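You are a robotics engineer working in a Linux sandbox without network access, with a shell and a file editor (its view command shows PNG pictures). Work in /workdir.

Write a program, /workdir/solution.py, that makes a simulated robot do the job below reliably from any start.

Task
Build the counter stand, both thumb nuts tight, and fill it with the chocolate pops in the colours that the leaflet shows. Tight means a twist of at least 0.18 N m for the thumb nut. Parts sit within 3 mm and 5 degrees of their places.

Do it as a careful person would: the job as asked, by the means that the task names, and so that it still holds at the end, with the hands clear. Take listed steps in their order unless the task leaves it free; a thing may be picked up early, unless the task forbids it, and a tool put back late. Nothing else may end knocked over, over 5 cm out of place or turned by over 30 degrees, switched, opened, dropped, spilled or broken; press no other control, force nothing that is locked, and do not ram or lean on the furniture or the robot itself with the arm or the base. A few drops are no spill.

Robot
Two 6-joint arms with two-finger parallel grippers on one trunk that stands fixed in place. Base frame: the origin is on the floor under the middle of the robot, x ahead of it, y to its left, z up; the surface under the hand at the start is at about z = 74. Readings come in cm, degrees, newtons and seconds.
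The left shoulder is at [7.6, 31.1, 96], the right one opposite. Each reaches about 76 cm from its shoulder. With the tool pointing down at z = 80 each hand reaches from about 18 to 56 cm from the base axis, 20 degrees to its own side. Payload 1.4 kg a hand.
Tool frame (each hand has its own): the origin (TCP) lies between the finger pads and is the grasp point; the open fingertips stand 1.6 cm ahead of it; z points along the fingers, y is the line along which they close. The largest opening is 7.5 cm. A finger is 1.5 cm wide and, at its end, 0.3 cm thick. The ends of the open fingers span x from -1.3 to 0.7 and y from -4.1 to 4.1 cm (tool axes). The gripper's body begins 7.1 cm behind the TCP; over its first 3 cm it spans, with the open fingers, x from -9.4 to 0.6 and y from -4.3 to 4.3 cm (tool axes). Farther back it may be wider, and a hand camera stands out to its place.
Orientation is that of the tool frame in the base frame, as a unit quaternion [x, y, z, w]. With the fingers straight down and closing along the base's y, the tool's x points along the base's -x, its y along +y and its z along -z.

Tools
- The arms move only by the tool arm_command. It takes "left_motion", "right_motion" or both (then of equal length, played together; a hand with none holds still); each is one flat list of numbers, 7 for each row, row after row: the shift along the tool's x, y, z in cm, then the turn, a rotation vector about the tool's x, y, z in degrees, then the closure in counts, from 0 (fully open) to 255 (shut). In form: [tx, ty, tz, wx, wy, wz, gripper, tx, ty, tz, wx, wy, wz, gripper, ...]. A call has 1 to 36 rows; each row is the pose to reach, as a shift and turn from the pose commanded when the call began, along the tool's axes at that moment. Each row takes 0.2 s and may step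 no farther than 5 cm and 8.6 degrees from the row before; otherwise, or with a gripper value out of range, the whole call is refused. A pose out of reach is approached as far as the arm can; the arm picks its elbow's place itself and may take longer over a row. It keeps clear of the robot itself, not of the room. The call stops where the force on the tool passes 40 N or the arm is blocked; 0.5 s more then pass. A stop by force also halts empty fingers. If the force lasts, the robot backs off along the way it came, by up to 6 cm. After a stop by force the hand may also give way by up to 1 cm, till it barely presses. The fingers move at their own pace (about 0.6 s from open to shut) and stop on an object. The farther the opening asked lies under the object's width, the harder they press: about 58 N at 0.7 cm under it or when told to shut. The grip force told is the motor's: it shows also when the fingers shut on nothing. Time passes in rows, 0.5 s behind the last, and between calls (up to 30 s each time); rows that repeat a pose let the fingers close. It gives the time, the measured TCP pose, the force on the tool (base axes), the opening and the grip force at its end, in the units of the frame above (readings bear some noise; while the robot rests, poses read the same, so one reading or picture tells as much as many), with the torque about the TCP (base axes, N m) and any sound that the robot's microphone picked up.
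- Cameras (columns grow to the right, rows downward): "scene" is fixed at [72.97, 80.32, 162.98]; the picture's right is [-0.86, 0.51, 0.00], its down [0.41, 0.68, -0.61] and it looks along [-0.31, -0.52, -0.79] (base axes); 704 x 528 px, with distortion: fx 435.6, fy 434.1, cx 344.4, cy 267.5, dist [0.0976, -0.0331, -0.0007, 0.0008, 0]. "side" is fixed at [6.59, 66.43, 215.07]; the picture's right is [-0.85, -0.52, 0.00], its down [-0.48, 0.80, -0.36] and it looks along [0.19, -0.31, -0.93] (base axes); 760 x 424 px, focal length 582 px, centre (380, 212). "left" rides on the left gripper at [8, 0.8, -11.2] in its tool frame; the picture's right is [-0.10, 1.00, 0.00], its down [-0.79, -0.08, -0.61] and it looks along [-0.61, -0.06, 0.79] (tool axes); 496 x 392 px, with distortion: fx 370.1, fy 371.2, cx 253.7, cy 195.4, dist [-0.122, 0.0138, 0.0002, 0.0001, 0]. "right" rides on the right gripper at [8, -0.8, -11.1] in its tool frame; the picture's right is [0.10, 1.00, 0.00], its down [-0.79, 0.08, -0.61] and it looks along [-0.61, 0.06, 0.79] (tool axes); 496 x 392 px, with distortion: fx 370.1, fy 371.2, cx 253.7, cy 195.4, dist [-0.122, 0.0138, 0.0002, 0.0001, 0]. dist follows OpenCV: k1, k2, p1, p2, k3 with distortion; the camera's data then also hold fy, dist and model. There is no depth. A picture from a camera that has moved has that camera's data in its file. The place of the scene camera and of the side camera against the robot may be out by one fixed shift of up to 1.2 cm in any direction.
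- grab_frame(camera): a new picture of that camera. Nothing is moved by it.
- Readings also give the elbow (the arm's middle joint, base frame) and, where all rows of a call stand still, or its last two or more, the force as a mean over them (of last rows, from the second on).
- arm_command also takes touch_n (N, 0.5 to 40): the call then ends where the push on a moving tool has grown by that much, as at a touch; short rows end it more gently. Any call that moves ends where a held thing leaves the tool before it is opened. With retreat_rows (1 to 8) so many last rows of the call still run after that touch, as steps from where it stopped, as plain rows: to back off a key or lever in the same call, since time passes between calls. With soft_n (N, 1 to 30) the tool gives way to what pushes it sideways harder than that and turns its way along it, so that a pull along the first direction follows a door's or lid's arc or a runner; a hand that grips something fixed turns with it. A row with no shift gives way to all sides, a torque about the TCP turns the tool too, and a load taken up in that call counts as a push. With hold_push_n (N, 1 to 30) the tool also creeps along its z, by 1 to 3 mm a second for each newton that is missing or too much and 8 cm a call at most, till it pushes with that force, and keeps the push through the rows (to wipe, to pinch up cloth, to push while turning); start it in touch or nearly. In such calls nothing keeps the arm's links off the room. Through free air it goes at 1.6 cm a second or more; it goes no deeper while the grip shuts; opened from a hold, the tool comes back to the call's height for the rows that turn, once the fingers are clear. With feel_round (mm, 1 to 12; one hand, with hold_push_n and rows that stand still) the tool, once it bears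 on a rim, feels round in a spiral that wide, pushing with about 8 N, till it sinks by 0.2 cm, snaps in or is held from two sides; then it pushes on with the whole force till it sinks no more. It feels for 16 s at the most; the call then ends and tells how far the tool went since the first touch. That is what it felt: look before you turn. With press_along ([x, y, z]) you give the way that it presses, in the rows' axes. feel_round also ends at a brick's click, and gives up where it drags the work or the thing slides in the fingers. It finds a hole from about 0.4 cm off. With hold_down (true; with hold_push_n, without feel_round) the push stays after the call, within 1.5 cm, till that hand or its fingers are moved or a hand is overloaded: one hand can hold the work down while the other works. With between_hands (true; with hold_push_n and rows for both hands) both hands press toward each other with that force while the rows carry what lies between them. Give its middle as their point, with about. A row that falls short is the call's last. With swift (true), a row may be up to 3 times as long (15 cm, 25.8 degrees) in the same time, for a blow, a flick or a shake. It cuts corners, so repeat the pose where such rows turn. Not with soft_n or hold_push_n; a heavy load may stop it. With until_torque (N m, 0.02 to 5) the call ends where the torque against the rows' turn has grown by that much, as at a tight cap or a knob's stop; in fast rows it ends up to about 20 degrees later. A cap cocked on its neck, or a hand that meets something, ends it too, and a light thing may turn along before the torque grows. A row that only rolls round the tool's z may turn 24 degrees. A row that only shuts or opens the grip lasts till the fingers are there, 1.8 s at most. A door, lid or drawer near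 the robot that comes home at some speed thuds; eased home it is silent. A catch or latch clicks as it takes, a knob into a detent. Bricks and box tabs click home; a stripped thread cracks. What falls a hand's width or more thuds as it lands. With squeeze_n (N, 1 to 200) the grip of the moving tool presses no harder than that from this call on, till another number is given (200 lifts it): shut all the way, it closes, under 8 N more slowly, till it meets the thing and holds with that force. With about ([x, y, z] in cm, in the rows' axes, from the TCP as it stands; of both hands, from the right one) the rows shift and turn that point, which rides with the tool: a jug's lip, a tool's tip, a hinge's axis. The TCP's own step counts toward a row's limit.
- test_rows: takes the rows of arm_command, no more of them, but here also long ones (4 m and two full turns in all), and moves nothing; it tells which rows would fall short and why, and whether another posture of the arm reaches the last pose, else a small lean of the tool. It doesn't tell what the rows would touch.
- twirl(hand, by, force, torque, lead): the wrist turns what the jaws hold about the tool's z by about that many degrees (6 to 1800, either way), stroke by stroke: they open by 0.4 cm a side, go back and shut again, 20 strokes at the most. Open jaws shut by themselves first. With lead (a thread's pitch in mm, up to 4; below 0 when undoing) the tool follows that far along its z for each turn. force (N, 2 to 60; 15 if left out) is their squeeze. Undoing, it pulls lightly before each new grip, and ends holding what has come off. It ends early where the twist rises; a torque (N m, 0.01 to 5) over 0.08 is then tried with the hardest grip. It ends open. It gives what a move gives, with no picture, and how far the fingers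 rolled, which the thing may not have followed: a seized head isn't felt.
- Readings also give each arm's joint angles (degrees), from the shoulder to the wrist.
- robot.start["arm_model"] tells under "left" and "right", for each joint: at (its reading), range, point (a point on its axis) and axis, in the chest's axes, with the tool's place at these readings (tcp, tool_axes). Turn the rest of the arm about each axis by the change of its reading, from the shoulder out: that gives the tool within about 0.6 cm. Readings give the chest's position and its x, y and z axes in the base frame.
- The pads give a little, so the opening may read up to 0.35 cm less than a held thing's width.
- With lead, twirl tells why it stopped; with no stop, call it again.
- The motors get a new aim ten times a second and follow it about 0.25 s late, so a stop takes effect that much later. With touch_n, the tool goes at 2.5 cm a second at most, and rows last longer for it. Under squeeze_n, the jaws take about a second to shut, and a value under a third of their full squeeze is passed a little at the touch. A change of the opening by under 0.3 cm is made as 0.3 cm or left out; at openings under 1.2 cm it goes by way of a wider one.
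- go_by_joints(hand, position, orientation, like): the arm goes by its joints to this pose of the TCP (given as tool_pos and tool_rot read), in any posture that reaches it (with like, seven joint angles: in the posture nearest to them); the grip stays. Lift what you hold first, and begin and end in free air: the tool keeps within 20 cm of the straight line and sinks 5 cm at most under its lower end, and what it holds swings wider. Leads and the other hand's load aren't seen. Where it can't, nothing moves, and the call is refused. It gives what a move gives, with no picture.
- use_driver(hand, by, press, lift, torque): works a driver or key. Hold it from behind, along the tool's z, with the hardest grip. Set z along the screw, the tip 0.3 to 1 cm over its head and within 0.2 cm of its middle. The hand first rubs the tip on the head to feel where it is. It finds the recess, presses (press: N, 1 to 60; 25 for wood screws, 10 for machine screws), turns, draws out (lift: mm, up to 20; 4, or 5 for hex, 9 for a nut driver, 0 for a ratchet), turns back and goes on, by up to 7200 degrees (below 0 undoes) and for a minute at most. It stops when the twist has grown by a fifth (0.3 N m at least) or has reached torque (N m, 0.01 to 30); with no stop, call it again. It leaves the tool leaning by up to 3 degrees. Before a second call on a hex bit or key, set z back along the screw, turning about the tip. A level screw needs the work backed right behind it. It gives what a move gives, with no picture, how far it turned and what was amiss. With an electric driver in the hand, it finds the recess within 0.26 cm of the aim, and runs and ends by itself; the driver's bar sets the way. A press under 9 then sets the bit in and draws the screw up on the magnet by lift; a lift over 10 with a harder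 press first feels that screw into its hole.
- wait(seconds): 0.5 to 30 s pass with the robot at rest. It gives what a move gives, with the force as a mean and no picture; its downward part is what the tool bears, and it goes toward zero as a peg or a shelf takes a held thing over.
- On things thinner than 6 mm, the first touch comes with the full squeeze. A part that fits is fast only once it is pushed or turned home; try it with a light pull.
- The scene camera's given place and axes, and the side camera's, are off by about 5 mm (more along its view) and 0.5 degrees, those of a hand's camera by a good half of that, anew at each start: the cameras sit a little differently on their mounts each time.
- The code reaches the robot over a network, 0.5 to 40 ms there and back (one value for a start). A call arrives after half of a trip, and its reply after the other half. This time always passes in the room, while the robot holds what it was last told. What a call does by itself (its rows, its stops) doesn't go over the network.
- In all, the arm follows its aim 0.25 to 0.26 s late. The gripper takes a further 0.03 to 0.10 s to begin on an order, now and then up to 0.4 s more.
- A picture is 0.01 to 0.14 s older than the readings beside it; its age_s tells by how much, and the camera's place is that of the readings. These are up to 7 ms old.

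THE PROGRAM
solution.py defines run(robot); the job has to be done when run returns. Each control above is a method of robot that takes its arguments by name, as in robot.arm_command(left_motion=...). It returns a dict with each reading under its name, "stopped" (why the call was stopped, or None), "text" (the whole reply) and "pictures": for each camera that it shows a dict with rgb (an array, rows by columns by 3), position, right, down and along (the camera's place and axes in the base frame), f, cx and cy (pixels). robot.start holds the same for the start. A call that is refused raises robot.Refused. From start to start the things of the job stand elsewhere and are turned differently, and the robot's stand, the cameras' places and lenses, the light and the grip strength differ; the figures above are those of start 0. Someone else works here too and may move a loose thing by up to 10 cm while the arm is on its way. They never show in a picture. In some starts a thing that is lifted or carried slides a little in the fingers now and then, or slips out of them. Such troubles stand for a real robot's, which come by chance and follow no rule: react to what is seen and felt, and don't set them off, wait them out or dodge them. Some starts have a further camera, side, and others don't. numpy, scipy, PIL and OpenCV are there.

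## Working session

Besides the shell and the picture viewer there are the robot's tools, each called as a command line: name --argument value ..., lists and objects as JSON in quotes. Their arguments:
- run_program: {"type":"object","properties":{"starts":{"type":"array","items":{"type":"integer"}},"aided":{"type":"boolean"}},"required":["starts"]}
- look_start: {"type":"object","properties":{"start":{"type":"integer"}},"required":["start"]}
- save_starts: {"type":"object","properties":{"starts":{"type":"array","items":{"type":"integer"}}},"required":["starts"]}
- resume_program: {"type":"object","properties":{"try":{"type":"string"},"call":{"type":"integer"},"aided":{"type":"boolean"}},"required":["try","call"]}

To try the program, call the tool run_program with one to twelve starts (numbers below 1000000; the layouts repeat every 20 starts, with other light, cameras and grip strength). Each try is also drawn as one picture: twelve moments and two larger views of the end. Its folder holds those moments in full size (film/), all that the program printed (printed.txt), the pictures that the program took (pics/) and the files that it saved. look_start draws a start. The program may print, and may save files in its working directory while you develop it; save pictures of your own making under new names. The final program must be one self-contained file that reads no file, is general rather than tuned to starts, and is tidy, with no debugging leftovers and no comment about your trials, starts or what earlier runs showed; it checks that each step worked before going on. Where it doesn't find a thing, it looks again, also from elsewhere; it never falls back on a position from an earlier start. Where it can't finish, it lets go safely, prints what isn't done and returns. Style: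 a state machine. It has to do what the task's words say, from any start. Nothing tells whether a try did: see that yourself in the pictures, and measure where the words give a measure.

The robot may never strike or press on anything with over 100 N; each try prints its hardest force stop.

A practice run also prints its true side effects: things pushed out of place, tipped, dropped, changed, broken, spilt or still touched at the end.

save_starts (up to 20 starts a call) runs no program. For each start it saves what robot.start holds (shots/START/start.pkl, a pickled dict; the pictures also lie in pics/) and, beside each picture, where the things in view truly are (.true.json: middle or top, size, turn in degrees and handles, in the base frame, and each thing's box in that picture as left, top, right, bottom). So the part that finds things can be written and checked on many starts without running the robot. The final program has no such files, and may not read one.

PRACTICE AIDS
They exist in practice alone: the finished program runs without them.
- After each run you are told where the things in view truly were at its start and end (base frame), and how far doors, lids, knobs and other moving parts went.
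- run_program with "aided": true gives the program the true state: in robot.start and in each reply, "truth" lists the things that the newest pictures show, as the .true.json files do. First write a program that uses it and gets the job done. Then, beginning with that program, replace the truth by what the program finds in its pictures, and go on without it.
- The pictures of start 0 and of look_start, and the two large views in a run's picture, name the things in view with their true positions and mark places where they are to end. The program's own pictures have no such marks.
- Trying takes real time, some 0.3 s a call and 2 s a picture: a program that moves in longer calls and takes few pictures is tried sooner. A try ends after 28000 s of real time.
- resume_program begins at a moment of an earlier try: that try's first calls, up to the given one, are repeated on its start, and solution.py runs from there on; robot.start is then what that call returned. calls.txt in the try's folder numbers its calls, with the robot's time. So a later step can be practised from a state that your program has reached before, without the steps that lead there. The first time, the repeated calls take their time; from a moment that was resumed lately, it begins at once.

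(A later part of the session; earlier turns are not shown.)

```bash
cd /workdir; wc -l src/*; cat src/p7*
```

```text
   293 src/p1.py
   396 src/p2.py
   324 src/p3.py
   381 src/p4.py
   230 src/p5.py
   254 src/p6.py
   418 src/p7.py
   239 src/p8.py
  2535 total


# ------------------------------------------------------------------------------------- handling

SQUEEZE = {'pillar': 25, 'nut': 40, 'shelf': 40, 'stick': 30, 'slack': 3, **dict.fromkeys(FLAVOURS, 5)}
LEAD = np.array([1, 1, 1, 0.4, 0.4, 0])

# A nut drops onto its rod to LEAD_IN above its seat and turns about THREAD degrees from there.
# Twists are in N m; TIGHT leaves a margin over the 0.18 asked for, yet does not swing the stand.
LEAD_IN, THREAD, SNUG, TIGHT = 0.7, 2000, 0.11, 0.3
FINGERTIPS = vec(0, [-1.5, 1.5], 1.2)

# The points of a thing, in its own frame, that have to find a rod or a socket.
PROBES = {'pillar': vec(0, 0, [-PILLAR_HEIGHT / 2]), 'nut': vec(0, 0, [-NUT_HEIGHT / 2]),
          'shelf': vec(0, [ROD_Y, -ROD_Y], -SHELF_THICK / 2), **dict.fromkeys(FLAVOURS, vec(0, 0, [-STICK]))}


def trusted(picture):
    """The picture with its camera's pose taken as true, so that it tells where things are against the hand itself."""
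    picture.doubt = Calibration.SCATTER
    return picture


class Hold:
    """A thing in a hand: its pose in the tool's frame, its width there, the opening, and where it came from."""

    def __init__(self, hand, kind, grip, width, gap, origin):
        self.hand, self.kind, self.grip, self.width, self.gap, self.origin = hand, kind, grip, width, gap, origin

    @property
    def grips(self):
        """This one grip, in the form in which the planner lists grips."""
        return self.grip[None], np.array([self.width]), np.zeros(1)

    @property
    def by_ball(self):
        return self.kind in FLAVOURS and self.width > BALL

    def square(self):
        """Makes the grip such as the flat pads force it to be, and gives the doubt that is left about it."""
        if self.kind != 'shelf':
            axis = self.grip[:3, 2] * ([1, 1, 1] if self.by_ball else [1, 0, 1])
            self.grip = along(self.grip[:3, 3] * [1, 0, 1], axis, self.grip[:3, 0])
        turn = [4, 6, 4] if self.by_ball else [1.5, 3, 1.5] if self.kind == 'shelf' else [0.6, 3, 0.6]
        return spread(turn, [0.3, 0.1, 0.3])


class Hands:
    """Taking things and putting them."""

    def __init__(self, rig, scene, planner):
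        self.rig, self.scene, self.planner = rig, scene, planner
        self.hold = None

    def find_again(self, hand, thing):
        """Corrects the pose of a loose thing that lies before the hand, from elsewhere if it is not plain to see."""
        scene, picture = self.scene, self.rig.picture(hand)
        doubt = spread([3, 3, 5], [0.45] * 3) if thing.kind in FLAVOURS else spread([0.7, 0.7, 2], [0.5, 0.5, 0.2])
        spheres, solids = place_spheres(thing.pose, spheres_of(thing.kind)), scene.solids(thing)
        points = spheres[:, :3]
        for last in (False, True):
            plain = np.average(in_sight(picture.eye[None], points, solids, 0.4)[0] | ~picture.sees(points), 0, spheres[:, 3] ** 2)
            seen, merit = refit([trusted(picture)], thing.kind, thing.pose, doubt, 22)
            if merit > 0.3 and (last or plain > 0.7):
                thing.pose = seen
                return
            if not last:
                picture = scene.close_look(points, 18, solids, [hand], earlier=[picture])
        raise Setback('the %s is not where it was' % thing.kind)

    def lookout(self, hand, ready, thing):
        """The pose, at or above the one ready for a grip, from which the hand's camera sees most of the thing."""
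        rig, rises = self.rig, np.arange(0, 7.0)
        poses, solids = shifted(ready, vec(0, 0, rises)), self.scene.solids(thing)
        q, margin = rig.calibration.joints(hand, poses)
        cameras, spheres = rig.calibration.camera(hand, q), place_spheres(thing.pose, spheres_of(thing.kind))
        shown = self.scene.share_in_view(hand, cameras, spheres[:, :3]) & in_sight(cameras[:, :3, 3], spheres[:, :3], solids, 0.5)
        free = np.logical_and.accumulate((margin > 1) & (rig.room(hand, q, solids) > 0.2))
        return poses[np.argmax(free * (1 + np.average(shown, 1, spheres[:, 3]) - 0.03 * rises))]

    def approach(self, hand, thing, tool, back):
        """Goes to a tool pose by way of one behind it, both corrected by a look at the thing. Gives the pose."""
        rig, expected = self.rig, thing.pose
        lookout = rig.posture(hand, self.lookout(hand, tool @ back, thing))
        rig.travel(hand, lookout, self.scene.solids(), 0.8)
        self.find_again(hand, thing)
        if effort(rig.q(hand), lookout) > 0.2:
            rig.travel(hand, lookout, self.scene.solids(), 0.8)
        twist = twist_to(expected, thing.pose)
        tool = shifted(turned(tool, twist[:3] * EZ, expected[:3, 3]), twist[3:])
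        q, margin = rig.calibration.joints(hand, np.array([tool @ back, tool]))
        blocked = norm(twist[3:]) > 1 and rig.room(hand, q, self.scene.solids(thing)).min() < 0
        if blocked or margin.min() < -1.5 or clearance(rig.spheres(hand, q), ROBOT_BODY, 0).min() < -0.2:
            raise PoorPlan('the %s lies otherwise than planned for' % thing.kind)
        rig.resync(hand)
        rig.trace(hand, np.concatenate([straight(rig.tool(hand), tool @ back), straight(tool @ back, tool)[1:]]), 0.3)
        if norm((rig.tool(hand) - tool)[:3, 3]) > 1.3:
            raise Setback('the fingers were held up on their way to the %s' % thing.kind)
        rig.settle(hand, tool, FINGERTIPS, 0.12, 3)
        return tool

    def drag(self, thing, stroke):
        """Lays the shut fingertips behind a thing and draws them along."""
        rig, hand = self.rig, stroke.hand
        self.set_fingers(hand, SHUT)
        tool = self.approach(hand, thing, shifted(stroke.first, EZ), pose(p=2 * stroke.first[2, :3]))
        for _ in range(4):
            rig.slide(hand, shifted(rig.aimed(hand), (tool - rig.tool(hand))[:3, 3] - 1.1 * EZ), 0.2)
        rig.slide(hand, shifted(rig.aimed(hand), stroke.shift + 0.7 * unit(stroke.shift)), 0.12)
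        rig.slide(hand, shifted(rig.tool(hand), 4 * EZ), 0.3)

    def pick(self, thing, plan):
        rig, scene, hand, tool = self.rig, self.scene, plan.hand, thing.pose @ inv(plan.grip)
        self.planner.tried.append(tool)
        self.set_fingers(hand, plan.width + SPARE_GAP)
        self.approach(hand, thing, tool, pose(p=-BACK_OFF * EZ))
        gap = rig.set_gap(hand, 0, SQUEEZE[thing.kind if plan.width > 1 else 'stick'])
        if abs(gap - plan.width + 0.1) > 0.3:
            raise Setback('the fingers did not close on the %s' % thing.kind)
        grip = inv(rig.tool(hand)) @ thing.pose
        grip[1, 3] = plan.grip[1, 3]
        self.hold = Hold(hand, thing.kind, grip, plan.width, gap, thing.pose)
        scene.loose.remove(thing)
        rig.load[hand] = place_spheres(grip, spheres_of(thing.kind))
        self.withdraw(hand, 3)
        self.measure_in_hand()
        self.planner.tried.pop()

    def withdraw(self, hand, least=0, gap=None):
        """Draws a hand out from among the things until it has room, also for the given gap; straight up if it holds one."""
        rig, tool = self.rig, self.rig.tool(hand)
        ways = EZ[None] if len(rig.load[hand]) else unit([-tool[:3, 2], EZ - tool[:3, 2], EZ, EZ + EX])
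        lengths = np.arange(0, 11, 0.5)
        poses = shifted(tool, ways[:, None] * lengths[:, None])
        q, margin = rig.calibration.joints(hand, poses)
        rooms = np.minimum([rig.room(hand, q, self.scene.solids(), g) for g in (None, gap)], 1) + 0.05 * np.minimum(margin, 0)
        way = np.argmax(rooms[0, :, :10].mean(1) - [0, 0, 0, 0.3][:len(ways)])
        end = np.argmax(np.where(lengths < least, -np.inf, rooms[:, way].min(0) - 0.03 * lengths))
        if end:
            rig.slide(hand, poses[way, end], 0.25)

    def set_fingers(self, hand, gap):
        """Opens or shuts an empty hand, gently and clear of all things."""
        rig = self.rig
        if rig.grip[hand] != closure(gap):
            self.withdraw(hand, 0, gap)
            if rig.set_gap(hand, gap, SQUEEZE['slack']) > gap and rig.grip_force(hand) > 1.2:
                rig.set_gap(hand, rig.gap(hand) + RELEASE_GAP)
                raise Setback('something is between the fingers')

    def holding(self):
        """Whether the thing is still in the hand; forgets it if not."""
        hold = self.hold
        if hold and abs(self.rig.gap(hold.hand) - hold.gap) > min(0.45, hold.gap / 2):
            self.hold, self.rig.load[hold.hand] = None, NO_LOAD
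        return self.hold is not None

    def check_hold(self):
        kind = self.hold.kind
        if not self.holding():
            raise Setback('the %s left the hand' % kind)

    def held_pose(self):
        return self.rig.tool(self.hold.hand) @ self.hold.grip

    def measure_in_hand(self):
        self.measure([trusted(self.rig.picture(self.hold.hand))])

    def measure(self, pictures):
        """Sees how the thing sits in the hand, farther afield if it seems to have slid. Tells whether it was seen."""
        self.check_hold()
        rig, hold = self.rig, self.hold
        tool, best = rig.tool(hold.hand), (None, 0)
        axes = np.kron(np.eye(2), tool[:3, :3])
        doubt = axes @ hold.square() @ axes.T
        for scale in (1, 2.2):
            if best[1] < 0.45:
                seen, merit = refit(pictures, hold.kind, tool @ hold.grip, scale ** 2 * doubt, 14 * scale)
                best = (seen, merit) if merit > 1.2 * best[1] else best
        if best[1] > 0.2:
            hold.grip = inv(tool) @ best[0]
            rig.load[hold.hand] = place_spheres(hold.grip, spheres_of(hold.kind))
        return best[1] > 0.2

    def measure_at_work(self):
        """Measures the held thing against the stand; from a third side unless two pictures tell all."""
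        scene, hold = self.scene, self.hold
        pictures = watched, own = self.look_at_work(hold.hand)
        seen, T = self.measure(pictures), self.held_pose()
        eyes = [p.eye for p in pictures if hold.kind in FLAVOURS and shows_stick(p, hold.kind, T)]
        if not seen or hold.kind in FLAVOURS and crosswise(eyes, eyes, T[:3, 3]).max(initial=0) < 0.5:
            self.station_watcher(eyes + [watched.eye])
            if not self.measure(scene.update([scene.look(watched.hand, [Thing(hold.kind, T)]), watched, own])):
                raise Setback('the %s is not seen in the hand' % hold.kind)

    def plan_put(self, place):
        return self.planner.puts(self.hold.hand, *self.hold.grips, place, self.scene.solids(), 0)

    def station_watcher(self, others):
        """Brings the free hand's camera to where it sees the stand and the held thing, across the other views of it."""
        rig, scene, hold = self.rig, self.scene, self.hold
        hand, T = OTHER[hold.hand], self.held_pose()
        probes = apply(T, PROBES[hold.kind])
        focus = np.vstack([probes, probes - EZ * 1.2, probes + EZ * 1.2, T[:3, 3] + 1.6 * EZ])
        rim = apply(scene.stand, grid([-7.5, 7.5], np.linspace(-15.5, 15.5, 6), [BASE_TOP]))
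        postures, cameras = rig.viewpoints(hand, (2 * focus.mean(0) + rim.mean(0)) / 3, 22, 55, 15)
        eyes, arm = cameras[:, :3, 3], rig.spheres(hold.hand, load=NO_LOAD)
        shown = [scene.share_in_view(hand, cameras, points) & ~hidden(eyes[:, None], points, arm) for points in (focus, rim)]
        lines = eyes - probes.mean(0)
        merits = (80 * (shown[0] & in_sight(eyes, focus, scene.solids(), 0)).mean(1) + 30 * shown[1].mean(1)
                  + 35 * crosswise(eyes, others, T[:3, 3]).min(1) - 15 * np.abs(unit(lines)[:, 2] - 0.5) - 0.7 * norm(lines)
                  - 1.5 * effort(rig.q(hand), postures))
        scene.go_to_best(hand, postures, merits, scene.unexplored() + rig.arm_solids(hold.hand, 3))

    def look_at_work(self, hand):
        """Pictures from the watching hand and the working hand."""
        held = [Thing(self.hold.kind, self.held_pose())] if self.hold else []
        pictures = self.scene.update([self.scene.look(h, held) for h in (OTHER[hand], hand)])
        if all(p.on_stand is None for p in pictures):
            raise Setback('the stand is not where it was')
        return pictures

    def above(self, seat, height):
        """The tool pose that holds the thing so high above a seat given in the stand's frame."""
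        return shifted(self.scene.stand @ seat, height * EZ) @ inv(self.hold.grip)

    def bring(self, place):
        """Carries the thing over its place. Gives the place in the stand's frame, with the spin chosen."""
        rig, scene, hand = self.rig, self.scene, self.hold.hand
        plan = self.plan_put(place)
        if plan is None:
            raise Setback('the %s cannot be put from this grip' % self.hold.kind)
        seat = inv(scene.stand) @ plan.target
        self.set_fingers(OTHER[hand], SHUT)
        rig.travel(hand, rig.posture(hand, self.above(seat, place.entry + HOVER + 0.4)), scene.solids(), 0.6)
        self.station_watcher([rig.eye(hand)])
        return seat

    def line_up(self, seat, height):
        """Holds the thing true above its seat, as two cameras see it."""
        rig, hold = self.rig, self.hold
        for _ in range(4):
            self.measure_at_work()
            tool, probes = self.above(seat, height), apply(hold.grip, PROBES[hold.kind])
            twist = twist_to(rig.tool(hold.hand), tool)
            if norm(twist[:3]) < 2.5 and norm(twist[3:] * [1, 1, 0.5]) < 0.6:
                return
            rig.settle(hold.hand, tool, probes, 0.2, 2)

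    def miss(self, goal):
        """The twist that is wanting to a goal, its shift taken halfway between the hand and the held thing's end."""
        now, probes = self.rig.tool(self.hold.hand), apply(self.hold.grip, PROBES[self.hold.kind])
        error = twist_to(now, goal)
        error[3:] = 0.5 * error[3:] + 0.5 * (apply(goal, probes) - apply(now, probes)).mean(0)
        return error

    def lower(self, goal, mouth, run_up=0.6):
        """Sinks the tool on the upright line to a goal, slowest about the height of the mouth.

        Ends there or where the tool is held up, and gives the height that is left.
        """
        rig, hand, trail = self.rig, self.hold.hand, []
        lead = np.clip(twist_to(rig.tool(hand), rig.aimed(hand)), -LEAD, LEAD)
        while True:
            self.check_hold()
            height, level = (T[2, 3] - goal[2, 3] for T in (rig.tool(hand), rig.aimed(hand)))
            trail.append((level, height))
            earlier = [then for aim, then in trail if level + 0.7 < aim <= trail[0][0] - run_up]
            if height < -0.15 or height - level > 1.5 or earlier and earlier[-1] - height < 0.2:
                return height
            lead = np.clip(lead + 0.6 * self.miss(goal) * (len(trail) > 1), -LEAD, LEAD)
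            step = np.clip(0.5 * min(abs(level - mouth), max(level, 0)), 0.25, 1.0)
            rig.slide(hand, shifted(twisted(goal, lead), (level - step) * EZ), 0.3)

    def rub(self, goal):
        """Draws the held thing to and fro, star-wise, over the rod that holds it up. Tells whether it sank."""
        rig, hand = self.rig, self.hold.hand
        centre, top, misses = rig.aimed(hand), rig.tool(hand)[2, 3], [np.zeros(3)]
        for turn, reach in enumerate(np.linspace(0.4, 0.9, 10)):
            rig.slide(hand, shifted(centre, reach * heading(165 * turn)), 0.07)
            self.check_hold()
            if rig.tool(hand)[2, 3] < top - 0.25:
                return True
            misses.append(self.miss(goal)[3:] * [1, 1, 0])
            centre = shifted(centre, 0.2 * (misses[-1] + misses[-2]))
        return False

    def in_socket(self, seat):
        """Whether the cameras see the stick of the held pop down in the socket of its seat."""
        self.measure_at_work()
        point = (SOCKET - STICK) * EZ
        miss = apply(self.held_pose(), point) - apply(self.scene.stand @ seat, point)
        return norm(miss[:2]) < 0.45 and miss[2] < 0.7

    def let_go(self):
        rig, hold = self.rig, self.hold
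        now, aim = rig.tool(hold.hand), rig.aimed(hold.hand)
        rig.slide(hold.hand, shifted(now, max(aim[2, 3] - now[2, 3], -0.15) * EZ))
        rig.set_gap(hold.hand, hold.width + RELEASE_GAP)
        self.hold, rig.load[hold.hand] = None, NO_LOAD
        rig.slide(hold.hand, rig.tool(hold.hand) @ pose(p=-3.4 * EZ), 0.3)

    def insert(self, place):
        """Brings the held thing onto its rod or into its socket. Gives its seat in the stand's frame."""
        rig, hold = self.rig, self.hold
        seat, mouth = self.bring(place), place.entry
        near = {'nut': 0.22, 'pillar': mouth - 1.5}.get(hold.kind, 0.35)
        for attempt in range(5):
            if attempt:
                self.station_watcher([rig.eye(hand) for hand in HANDS])
            self.line_up(seat, mouth + HOVER)
            goal = shifted(self.above(seat, 0), 0.15 * heading(120 * attempt) * (attempt > 1))
            rig.resync(hold.hand)
            left = self.lower(goal, mouth)
            while left > near and hold.kind not in FLAVOURS and self.rub(goal):
                left = self.lower(goal, mouth, 0)
            if hold.kind == 'pillar' and 0.35 < left < near:
                rig.set_gap(hold.hand, 0, SQUEEZE['slack'])
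                self.lower(goal, mouth, 0)
            self.scene.calibration.new_place(0.15)
            if self.in_socket(seat) if hold.kind in FLAVOURS else left < near:
                return seat
            rig.slide(hold.hand, shifted(goal, (mouth + HOVER + 0.4) * EZ), 0.2)
        raise Setback('the %s did not go in' % hold.kind)

    def set_down(self, place):
        """Sets the held thing down on the table."""
        rig, scene, hold = self.rig, self.scene, self.hold
        places = [place._replace(pose=shifted(place.pose, lift * EZ)) for lift in (0, 0.3, 0.6)]
        plan = next(filter(None, map(self.plan_put, places)), None)
        if plan is None:
            raise Setback('the %s cannot be set down from this grip' % hold.kind)
        rig.travel(hold.hand, rig.posture(hold.hand, shifted(plan.target @ inv(hold.grip), 2.5 * EZ)), scene.solids(), 0.6)
        self.measure_in_hand()
        rig.resync(hold.hand)
        self.lower(plan.target @ inv(hold.grip), 0)
        thing = Thing(hold.kind, plan.target)
        scene.loose.append(thing)
        self.let_go()
        self.find_again(hold.hand, thing)

    def nut_height(self, hand, slot):
        """How high the hand's camera sees a nut above its seat."""
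        scene, nut = self.scene, self.scene.mounted[slot]
        scene.calibration.new_place(0.2)
        picture = scene.look(hand)
        seen, merit = refit([picture], 'nut', scene.stand @ nut.pose, spread([1] * 3, [0.06, 0.06, 0.25]), 14)
        if merit < 0.2:
            raise Setback('the nut is not seen on its rod')
        nut.pose = pose(p=[slot.x, slot.y, seen[2, 3] - TABLE])
        return nut.point[2] - slot.z

    def wind(self, hand, first, centre, span, press, idling):
        """One stroke on a nut, in small steps once it is snug. Tells whether the nut came tight.

        Idling lists the twists read while the nut ran free, which are the arm's own friction.
        """
        rig, angle, twists, wary, tight = self.rig, 0, [0], 0, False
        rig.settle(hand, first, FINGERTIPS, 0.15, 2)
        if abs(rig.set_gap(hand, 0, SQUEEZE['nut']) - NUT_WIDTH) > 0.3:
            raise Setback('the fingers did not close on the nut')
        while angle < span - 1 and not tight:
            arc = np.linspace(angle, min(angle + (2.5 if wary else 75), span), 15)[1:]
            poses = shifted(turned(first, vec(0, 0, -arc), centre), -press * EZ)
            whole = rig.trace(hand, poses, 0.8, until_torque=1.0 if wary else 0.15)
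            reached = (bearing(first[:3, 1]) - bearing(rig.tool(hand)[:3, 1]) + 30) % 360 - 30
            angle = arc[-1] if whole else max(reached, angle + 0.5)
            if whole and not wary:
                idling.append(rig.twist(hand))
            twists.append(rig.twist(hand) - np.median(idling))
            wary = 5 if twists[-1] > SNUG or not whole else max(wary - 1, 0)
            tight = min(twists[-2:]) > TIGHT or min(twists[-6:]) > 0.7 * TIGHT
            if rig.gap(hand) < NUT_WIDTH - 0.35:
                raise Setback('the fingers slid off the nut')
        rig.slide(hand, shifted(rig.tool(hand), 0.3 * EZ))
        rig.set_gap(hand, NUT_WIDTH + STROKE_GAP)
        return tight

    def screw(self, slot):
        """Runs a nut down its rod, stroke by stroke, until it is tight."""
        rig, scene, seat = self.rig, self.scene, np.array(slot[1:4])
        hand, first, span = self.planner.stroke(apply(scene.stand, seat), scene.solids(but=slot))
        first, height, idling = inv(scene.stand) @ first, LEAD_IN, [0.04]
        rig.park(OTHER[hand], scene.solids())
        self.set_fingers(hand, NUT_WIDTH + STROKE_GAP)
        rig.travel(hand, rig.posture(hand, scene.stand @ first @ pose(p=-BACK_OFF * EZ)), scene.solids(), 0.8)
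        self.nut_height(hand, slot)
        rig.resync(hand)
        rig.slide(hand, scene.stand @ shifted(first, (height + 0.3) * EZ), 0.3)
        for _ in range(int(1.7 * THREAD / span) + 1):
            height = np.clip((height - LEAD_IN * span / THREAD + self.nut_height(hand, slot)) / 2, 0, LEAD_IN)
            start = shifted(first, height * EZ)
            if self.wind(hand, scene.stand @ start, apply(scene.stand, seat), span, 0.4 * height, idling):
                break
            back = shifted(turned(start, vec(0, 0, np.linspace(-span, 0, 45)[1:]), seat), 0.3 * EZ)
            if not rig.trace(hand, scene.stand @ back, 1.0, until_torque=0.25):
                raise Setback('the open fingers caught on something')
        else:
            raise Setback('the nut does not come tight')
        rig.slide(hand, rig.tool(hand) @ pose(p=-3.4 * EZ), 0.3)
        scene.calibration.new_place(0.5)
        if self.nut_height(hand, slot) > 0.35:
            raise Setback('the nut is stuck above the shelf')

    def free(self):
        """After a setback: opens fingers that have caught something by chance, and draws both hands back."""
        rig = self.rig
        for hand in HANDS:
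            if rig.grip[hand] == closure(0) and not (self.holding() and self.hold.hand == hand):
                rig.set_gap(hand, rig.gap(hand) + RELEASE_GAP)
            self.withdraw(hand, 4 * (rig.tool(hand)[2, 3] < TABLE + SHELF_TOP + STICK + 3))

    def give_up(self):
        """Lowers a thing that is still held onto whatever is under it, and lets it go."""
        if self.holding():
            tool = self.rig.tool(self.hold.hand)
            self.lower(shifted(tool, (TABLE - tool[2, 3]) * EZ), 0)
            self.let_go()
```

```bash
cd /workdir; cat src/p8*
```

```text
# ---------------------------------------------------------------------------------- the machine

# A place on the stand: the kind that belongs there, its middle, and how deep it goes on or in.
Slot = namedtuple('Slot', 'kind x y z entry')
RODS = (ROD_Y, -ROD_Y)
FRAME = ([Slot('pillar', ROW_X, y, BASE_TOP + PILLAR_HEIGHT / 2, ROD_TOP - BASE_TOP) for y in RODS]
         + [Slot('shelf', ROW_X, 0, SHELF_TOP - SHELF_THICK / 2, ROD_TOP - SHELF_TOP + SHELF_THICK)]
         + [Slot('nut', ROW_X, y, SHELF_TOP + NUT_HEIGHT / 2, ROD_TOP - SHELF_TOP) for y in RODS])
SOCKETS = [(ROW_X, y, SHELF_TOP + STICK) for y in SHELF_ROW] + [(-ROW_X, y, BASE_TOP + STICK) for y in BASE_ROW]

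# So many setbacks are borne for one slot.
PATIENCE = 8


class Job:
    """The state machine. Each state is a method that gives the next one; a setback leads to recover."""

    def __init__(self, robot):
        self.rig = Rig(robot)
        self.scene, self.planner = Scene(self.rig), Planner(self.rig)
        self.hands = Hands(self.rig, self.scene, self.planner)
        self.slots, self.done, self.awkward, self.setbacks, self.drags = [], set(), [], Counter(), Counter()
        self.slot, self.thing, self.plan, self.resting = None, None, None, None

    def run(self, state):
        """Goes from state to state. A refused call or a fit that breaks down counts as a setback, too."""
        while state:
            try:
                state = state()
            except Exception as trouble:
                print('%s: %s' % (state.__name__, trouble))
                self.setbacks[self.slot] += 1
                if self.setbacks[self.slot] >= PATIENCE + 4:
                    state = self.finish
                else:
                    state = self.choose if isinstance(trouble, PoorPlan) else self.recover

    def place(self, slot):
        spins = np.array([0, 180.0]) if slot.kind == 'shelf' else ANY_SPIN
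        short = LEAD_IN * (slot.kind == 'nut')
        return Place(self.scene.stand @ pose(p=slot[1:4] + short * EZ), slot.entry - short, spins)

    def finished_stand(self):
        return [solid for slot in self.slots for solid in solids_of(slot.kind, self.place(slot).pose)]

    def seen_at(self, slot, seat, pictures):
        """The thing that the pictures show at a slot, in the stand's frame, and whether it sits there well."""
        stand = self.scene.stand
        slack = 1.5 if slot.kind in FLAVOURS else 1
        seen, merit = refit(pictures, slot.kind, stand @ seat, slack ** 2 * spread([2] * 3, [0.3, 0.3, 0.2]), 12 * slack)
        thing = Thing(slot.kind, inv(stand) @ seen, merit)
        miss = (apply(thing.pose, PROBES[slot.kind]) - apply(seat, PROBES[slot.kind])) * [0.7, 0.7, 1]
        return thing, merit > 0.15 and norm(miss).max() < 0.45 * slack and angle_between(thing.pose[:3, 2], EZ) < 12

    def confirm(self, slot, seat, pictures):
        """Makes sure that a thing sits at its slot, with closer looks where the pictures leave doubt."""
        scene = self.scene
        scene.mounted[slot] = Thing(slot.kind, seat)
        for _ in range(4):
            if pictures and self.seen_at(slot, seat, pictures[-2:])[1]:
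                return
            points = place_spheres(scene.stand @ seat, spheres_of(slot.kind))[:, :3]
            pictures = pictures + [scene.close_look(points, 20, scene.solids(slot), earlier=pictures)]
        del scene.mounted[slot]
        self.done.discard(slot)
        raise Setback('the %s does not sit in its place' % slot.kind)

    # ---- ways to get at one of some things; each gives the state that sets about it, or None

    def plan_direct(self, things, slot):
        plans = [(self.planner.direct(thing, self.place(slot), self.scene.solids(thing)), thing) for thing in things]
        self.plan, self.thing = max(plans, key=lambda pair: pair[0].merit if pair[0] else -np.inf)
        self.resting = None
        return self.plan and self.pick

    def plan_relay(self, things, slot, bold=False):
        planner, scene = self.planner, self.scene
        for self.thing in things:
            solids = scene.solids(self.thing)
            holds = {hand: planner.takes(hand, self.thing, solids, bold) for hand in HANDS}
            self.plan = planner.relay(holds, slot.kind, self.place(slot), scene.spots, solids, self.finished_stand())
            if self.plan:
                self.resting = Place(self.plan.target, 0.5, ANY_SPIN)
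                return self.pick
        return None

    def plan_drag(self, things, most):
        for self.thing in things:
            self.plan = self.drags[self.thing.kind] < most and self.planner.drag(self.thing, self.scene.solids(self.thing))
            if self.plan:
                return self.drag
        return None

    # ---- the states

    def start(self):
        for hand in HANDS:
            self.scene.measure_fingers(hand)
        self.scene.find_stand()
        for hand in HANDS:
            self.scene.calibrate(hand)
        return self.survey

    def survey(self):
        scene = self.scene
        try:
            scene.sweep(scene.cells())
            scene.take_stock()
        finally:
            scene.pictures = []
        if not self.slots:
            pops = [Slot(flavour, *at, SOCKET) for flavour, at in zip(scene.read_leaflet(), SOCKETS)]
            far = {slot: min(norm(self.place(slot).pose[:3, 3] - shoulder(hand)) for hand in HANDS) for slot in pops}
            self.slots = FRAME + sorted(pops, key=lambda slot: (-slot.z, -far[slot]))
        fixed = solids_of('base', scene.stand) + [s for thing in scene.fixtures for s in thing.solids] + self.finished_stand()
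        self.awkward = [thing for thing in scene.loose if thing.kind in FLAVOURS + ('nut',)
                        and not self.planner.can_take(thing, fixed)]
        return self.choose

    def choose(self):
        scene = self.scene
        waiting = [slot for slot in self.slots if slot not in self.done and (slot in FRAME or self.setbacks[slot] < PATIENCE)]
        if not waiting or self.setbacks[waiting[0]] >= PATIENCE:
            return self.check
        self.slot = slot = waiting[0]
        if slot in scene.mounted:
            return self.screw
        for thing in scene.loose:
            thing.level()
        for thing in self.awkward:
            homes = [home for home in waiting if home.kind == thing.kind]
            state = thing in scene.loose and homes and (self.plan_relay([thing], homes[-1]) or self.plan_drag([thing], 2))
            if state:
                return state
        things = [thing for thing in scene.loose if thing.kind == slot.kind]
        if not things:
            raise Setback('no %s was found' % slot.kind)
        state = (self.plan_direct(things, slot) or self.plan_relay(things, slot) or self.plan_drag(things, 2)
                 or self.plan_relay(things, slot, bold=True) or self.plan_drag(things, 5))
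        if state:
            return state
        neighbours = [other for other in scene.loose if other not in things + self.awkward
                      and min(norm(other.point - thing.point) for thing in things) < 12]
        self.awkward += neighbours
        raise (PoorPlan if neighbours else Setback)('no %s can be taken' % slot.kind)

    def drag(self):
        self.drags[self.thing.kind] += 1
        self.hands.drag(self.thing, self.plan)
        return self.survey

    def pick(self):
        self.hands.pick(self.thing, self.plan)
        return self.set_down if self.resting else self.put

    def set_down(self):
        self.hands.set_down(self.resting)
        return self.choose

    def put(self):
        hands, slot, hand = self.hands, self.slot, self.hands.hold.hand
        if hands.plan_put(self.place(slot)) is None:
            return self.put_aside
        seat = hands.insert(self.place(slot))
        hands.let_go()
        self.scene.mounted[slot] = Thing(slot.kind, seat)
        self.confirm(slot, seat, hands.look_at_work(hand))
        if slot.kind != 'nut':
            self.done.add(slot)
        return self.choose

    def put_aside(self):
        """Chooses where to set the held thing down, so as to take it anew."""
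        scene, hold = self.scene, self.hands.hold
        spots, solids = scene.spots, scene.solids()
        plan = self.planner.relay({hold.hand: hold.grips}, hold.kind, self.place(self.slot), spots, solids, self.finished_stand())
        if plan:
            self.resting = Place(plan.target, 0.5, ANY_SPIN)
        else:
            self.resting = hold.kind != 'shelf' and self.planner.anywhere(hold, spots, solids) or Place(hold.origin, 0.5, NO_SPIN)
        return self.set_down

    def screw(self):
        self.hands.screw(self.slot)
        self.done.add(self.slot)
        return self.choose

    def recover(self):
        """Draws back, finds the stand again, and goes on with what is held or looks over the table anew."""
        scene, hands = self.scene, self.hands
        hands.free()
        if not self.slots and len(scene.calibration.sights) < 12:
            return self.start
        idle = [hand for hand in HANDS if not len(self.rig.load[hand])]
        for hand in idle:
            hands.set_fingers(hand, SHUT)
        if hands.hold:
            self.rig.park(hands.hold.hand, scene.solids())
        scene.calibration.new_place(4)
        scene.find_stand(idle)
        if hands.hold:
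            return self.put_aside if self.resting or self.setbacks[self.slot] % 2 == 0 else self.put
        if self.slot in scene.mounted and self.slot not in self.done:
            self.confirm(self.slot, scene.mounted[self.slot].pose, [])
            if self.slot.kind != 'nut':
                self.done.add(self.slot)
            return self.choose
        return self.survey

    def check(self):
        """Looks over the finished stand."""
        scene, pictures = self.scene, []
        shown = [slot for slot in self.slots if slot in self.done and slot.kind != 'pillar']
        for hand in HANDS:
            self.hands.set_fingers(hand, SHUT)
        for _ in range(2 * bool(shown)):
            points = apply(scene.stand, [slot[1:4] for slot in shown])
            pictures.append(scene.close_look(points + 2 * EZ, 28, [], earlier=pictures))
        for self.slot in shown:
            self.confirm(self.slot, scene.mounted[self.slot].pose, pictures)
        return self.finish

    def finish(self):
        """Lets go, takes the arms away and tells what is not done."""
        hands = self.hands
        for step in (hands.free, hands.give_up, *[partial(self.rig.park, hand, self.scene.unexplored()) for hand in HANDS]):
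            try:
                step()
            except Exception as trouble:
                print('finish: %s' % trouble)
        left = ['%s at y = %+.0f cm' % (slot.kind, slot.y) for slot in self.slots if slot not in self.done]
        print('Not done: ' + (', '.join(left) or 'the whole job') if left or not self.slots else 'The stand is built and filled.')


def run(robot):
    job = Job(robot)
    job.run(job.start)
```

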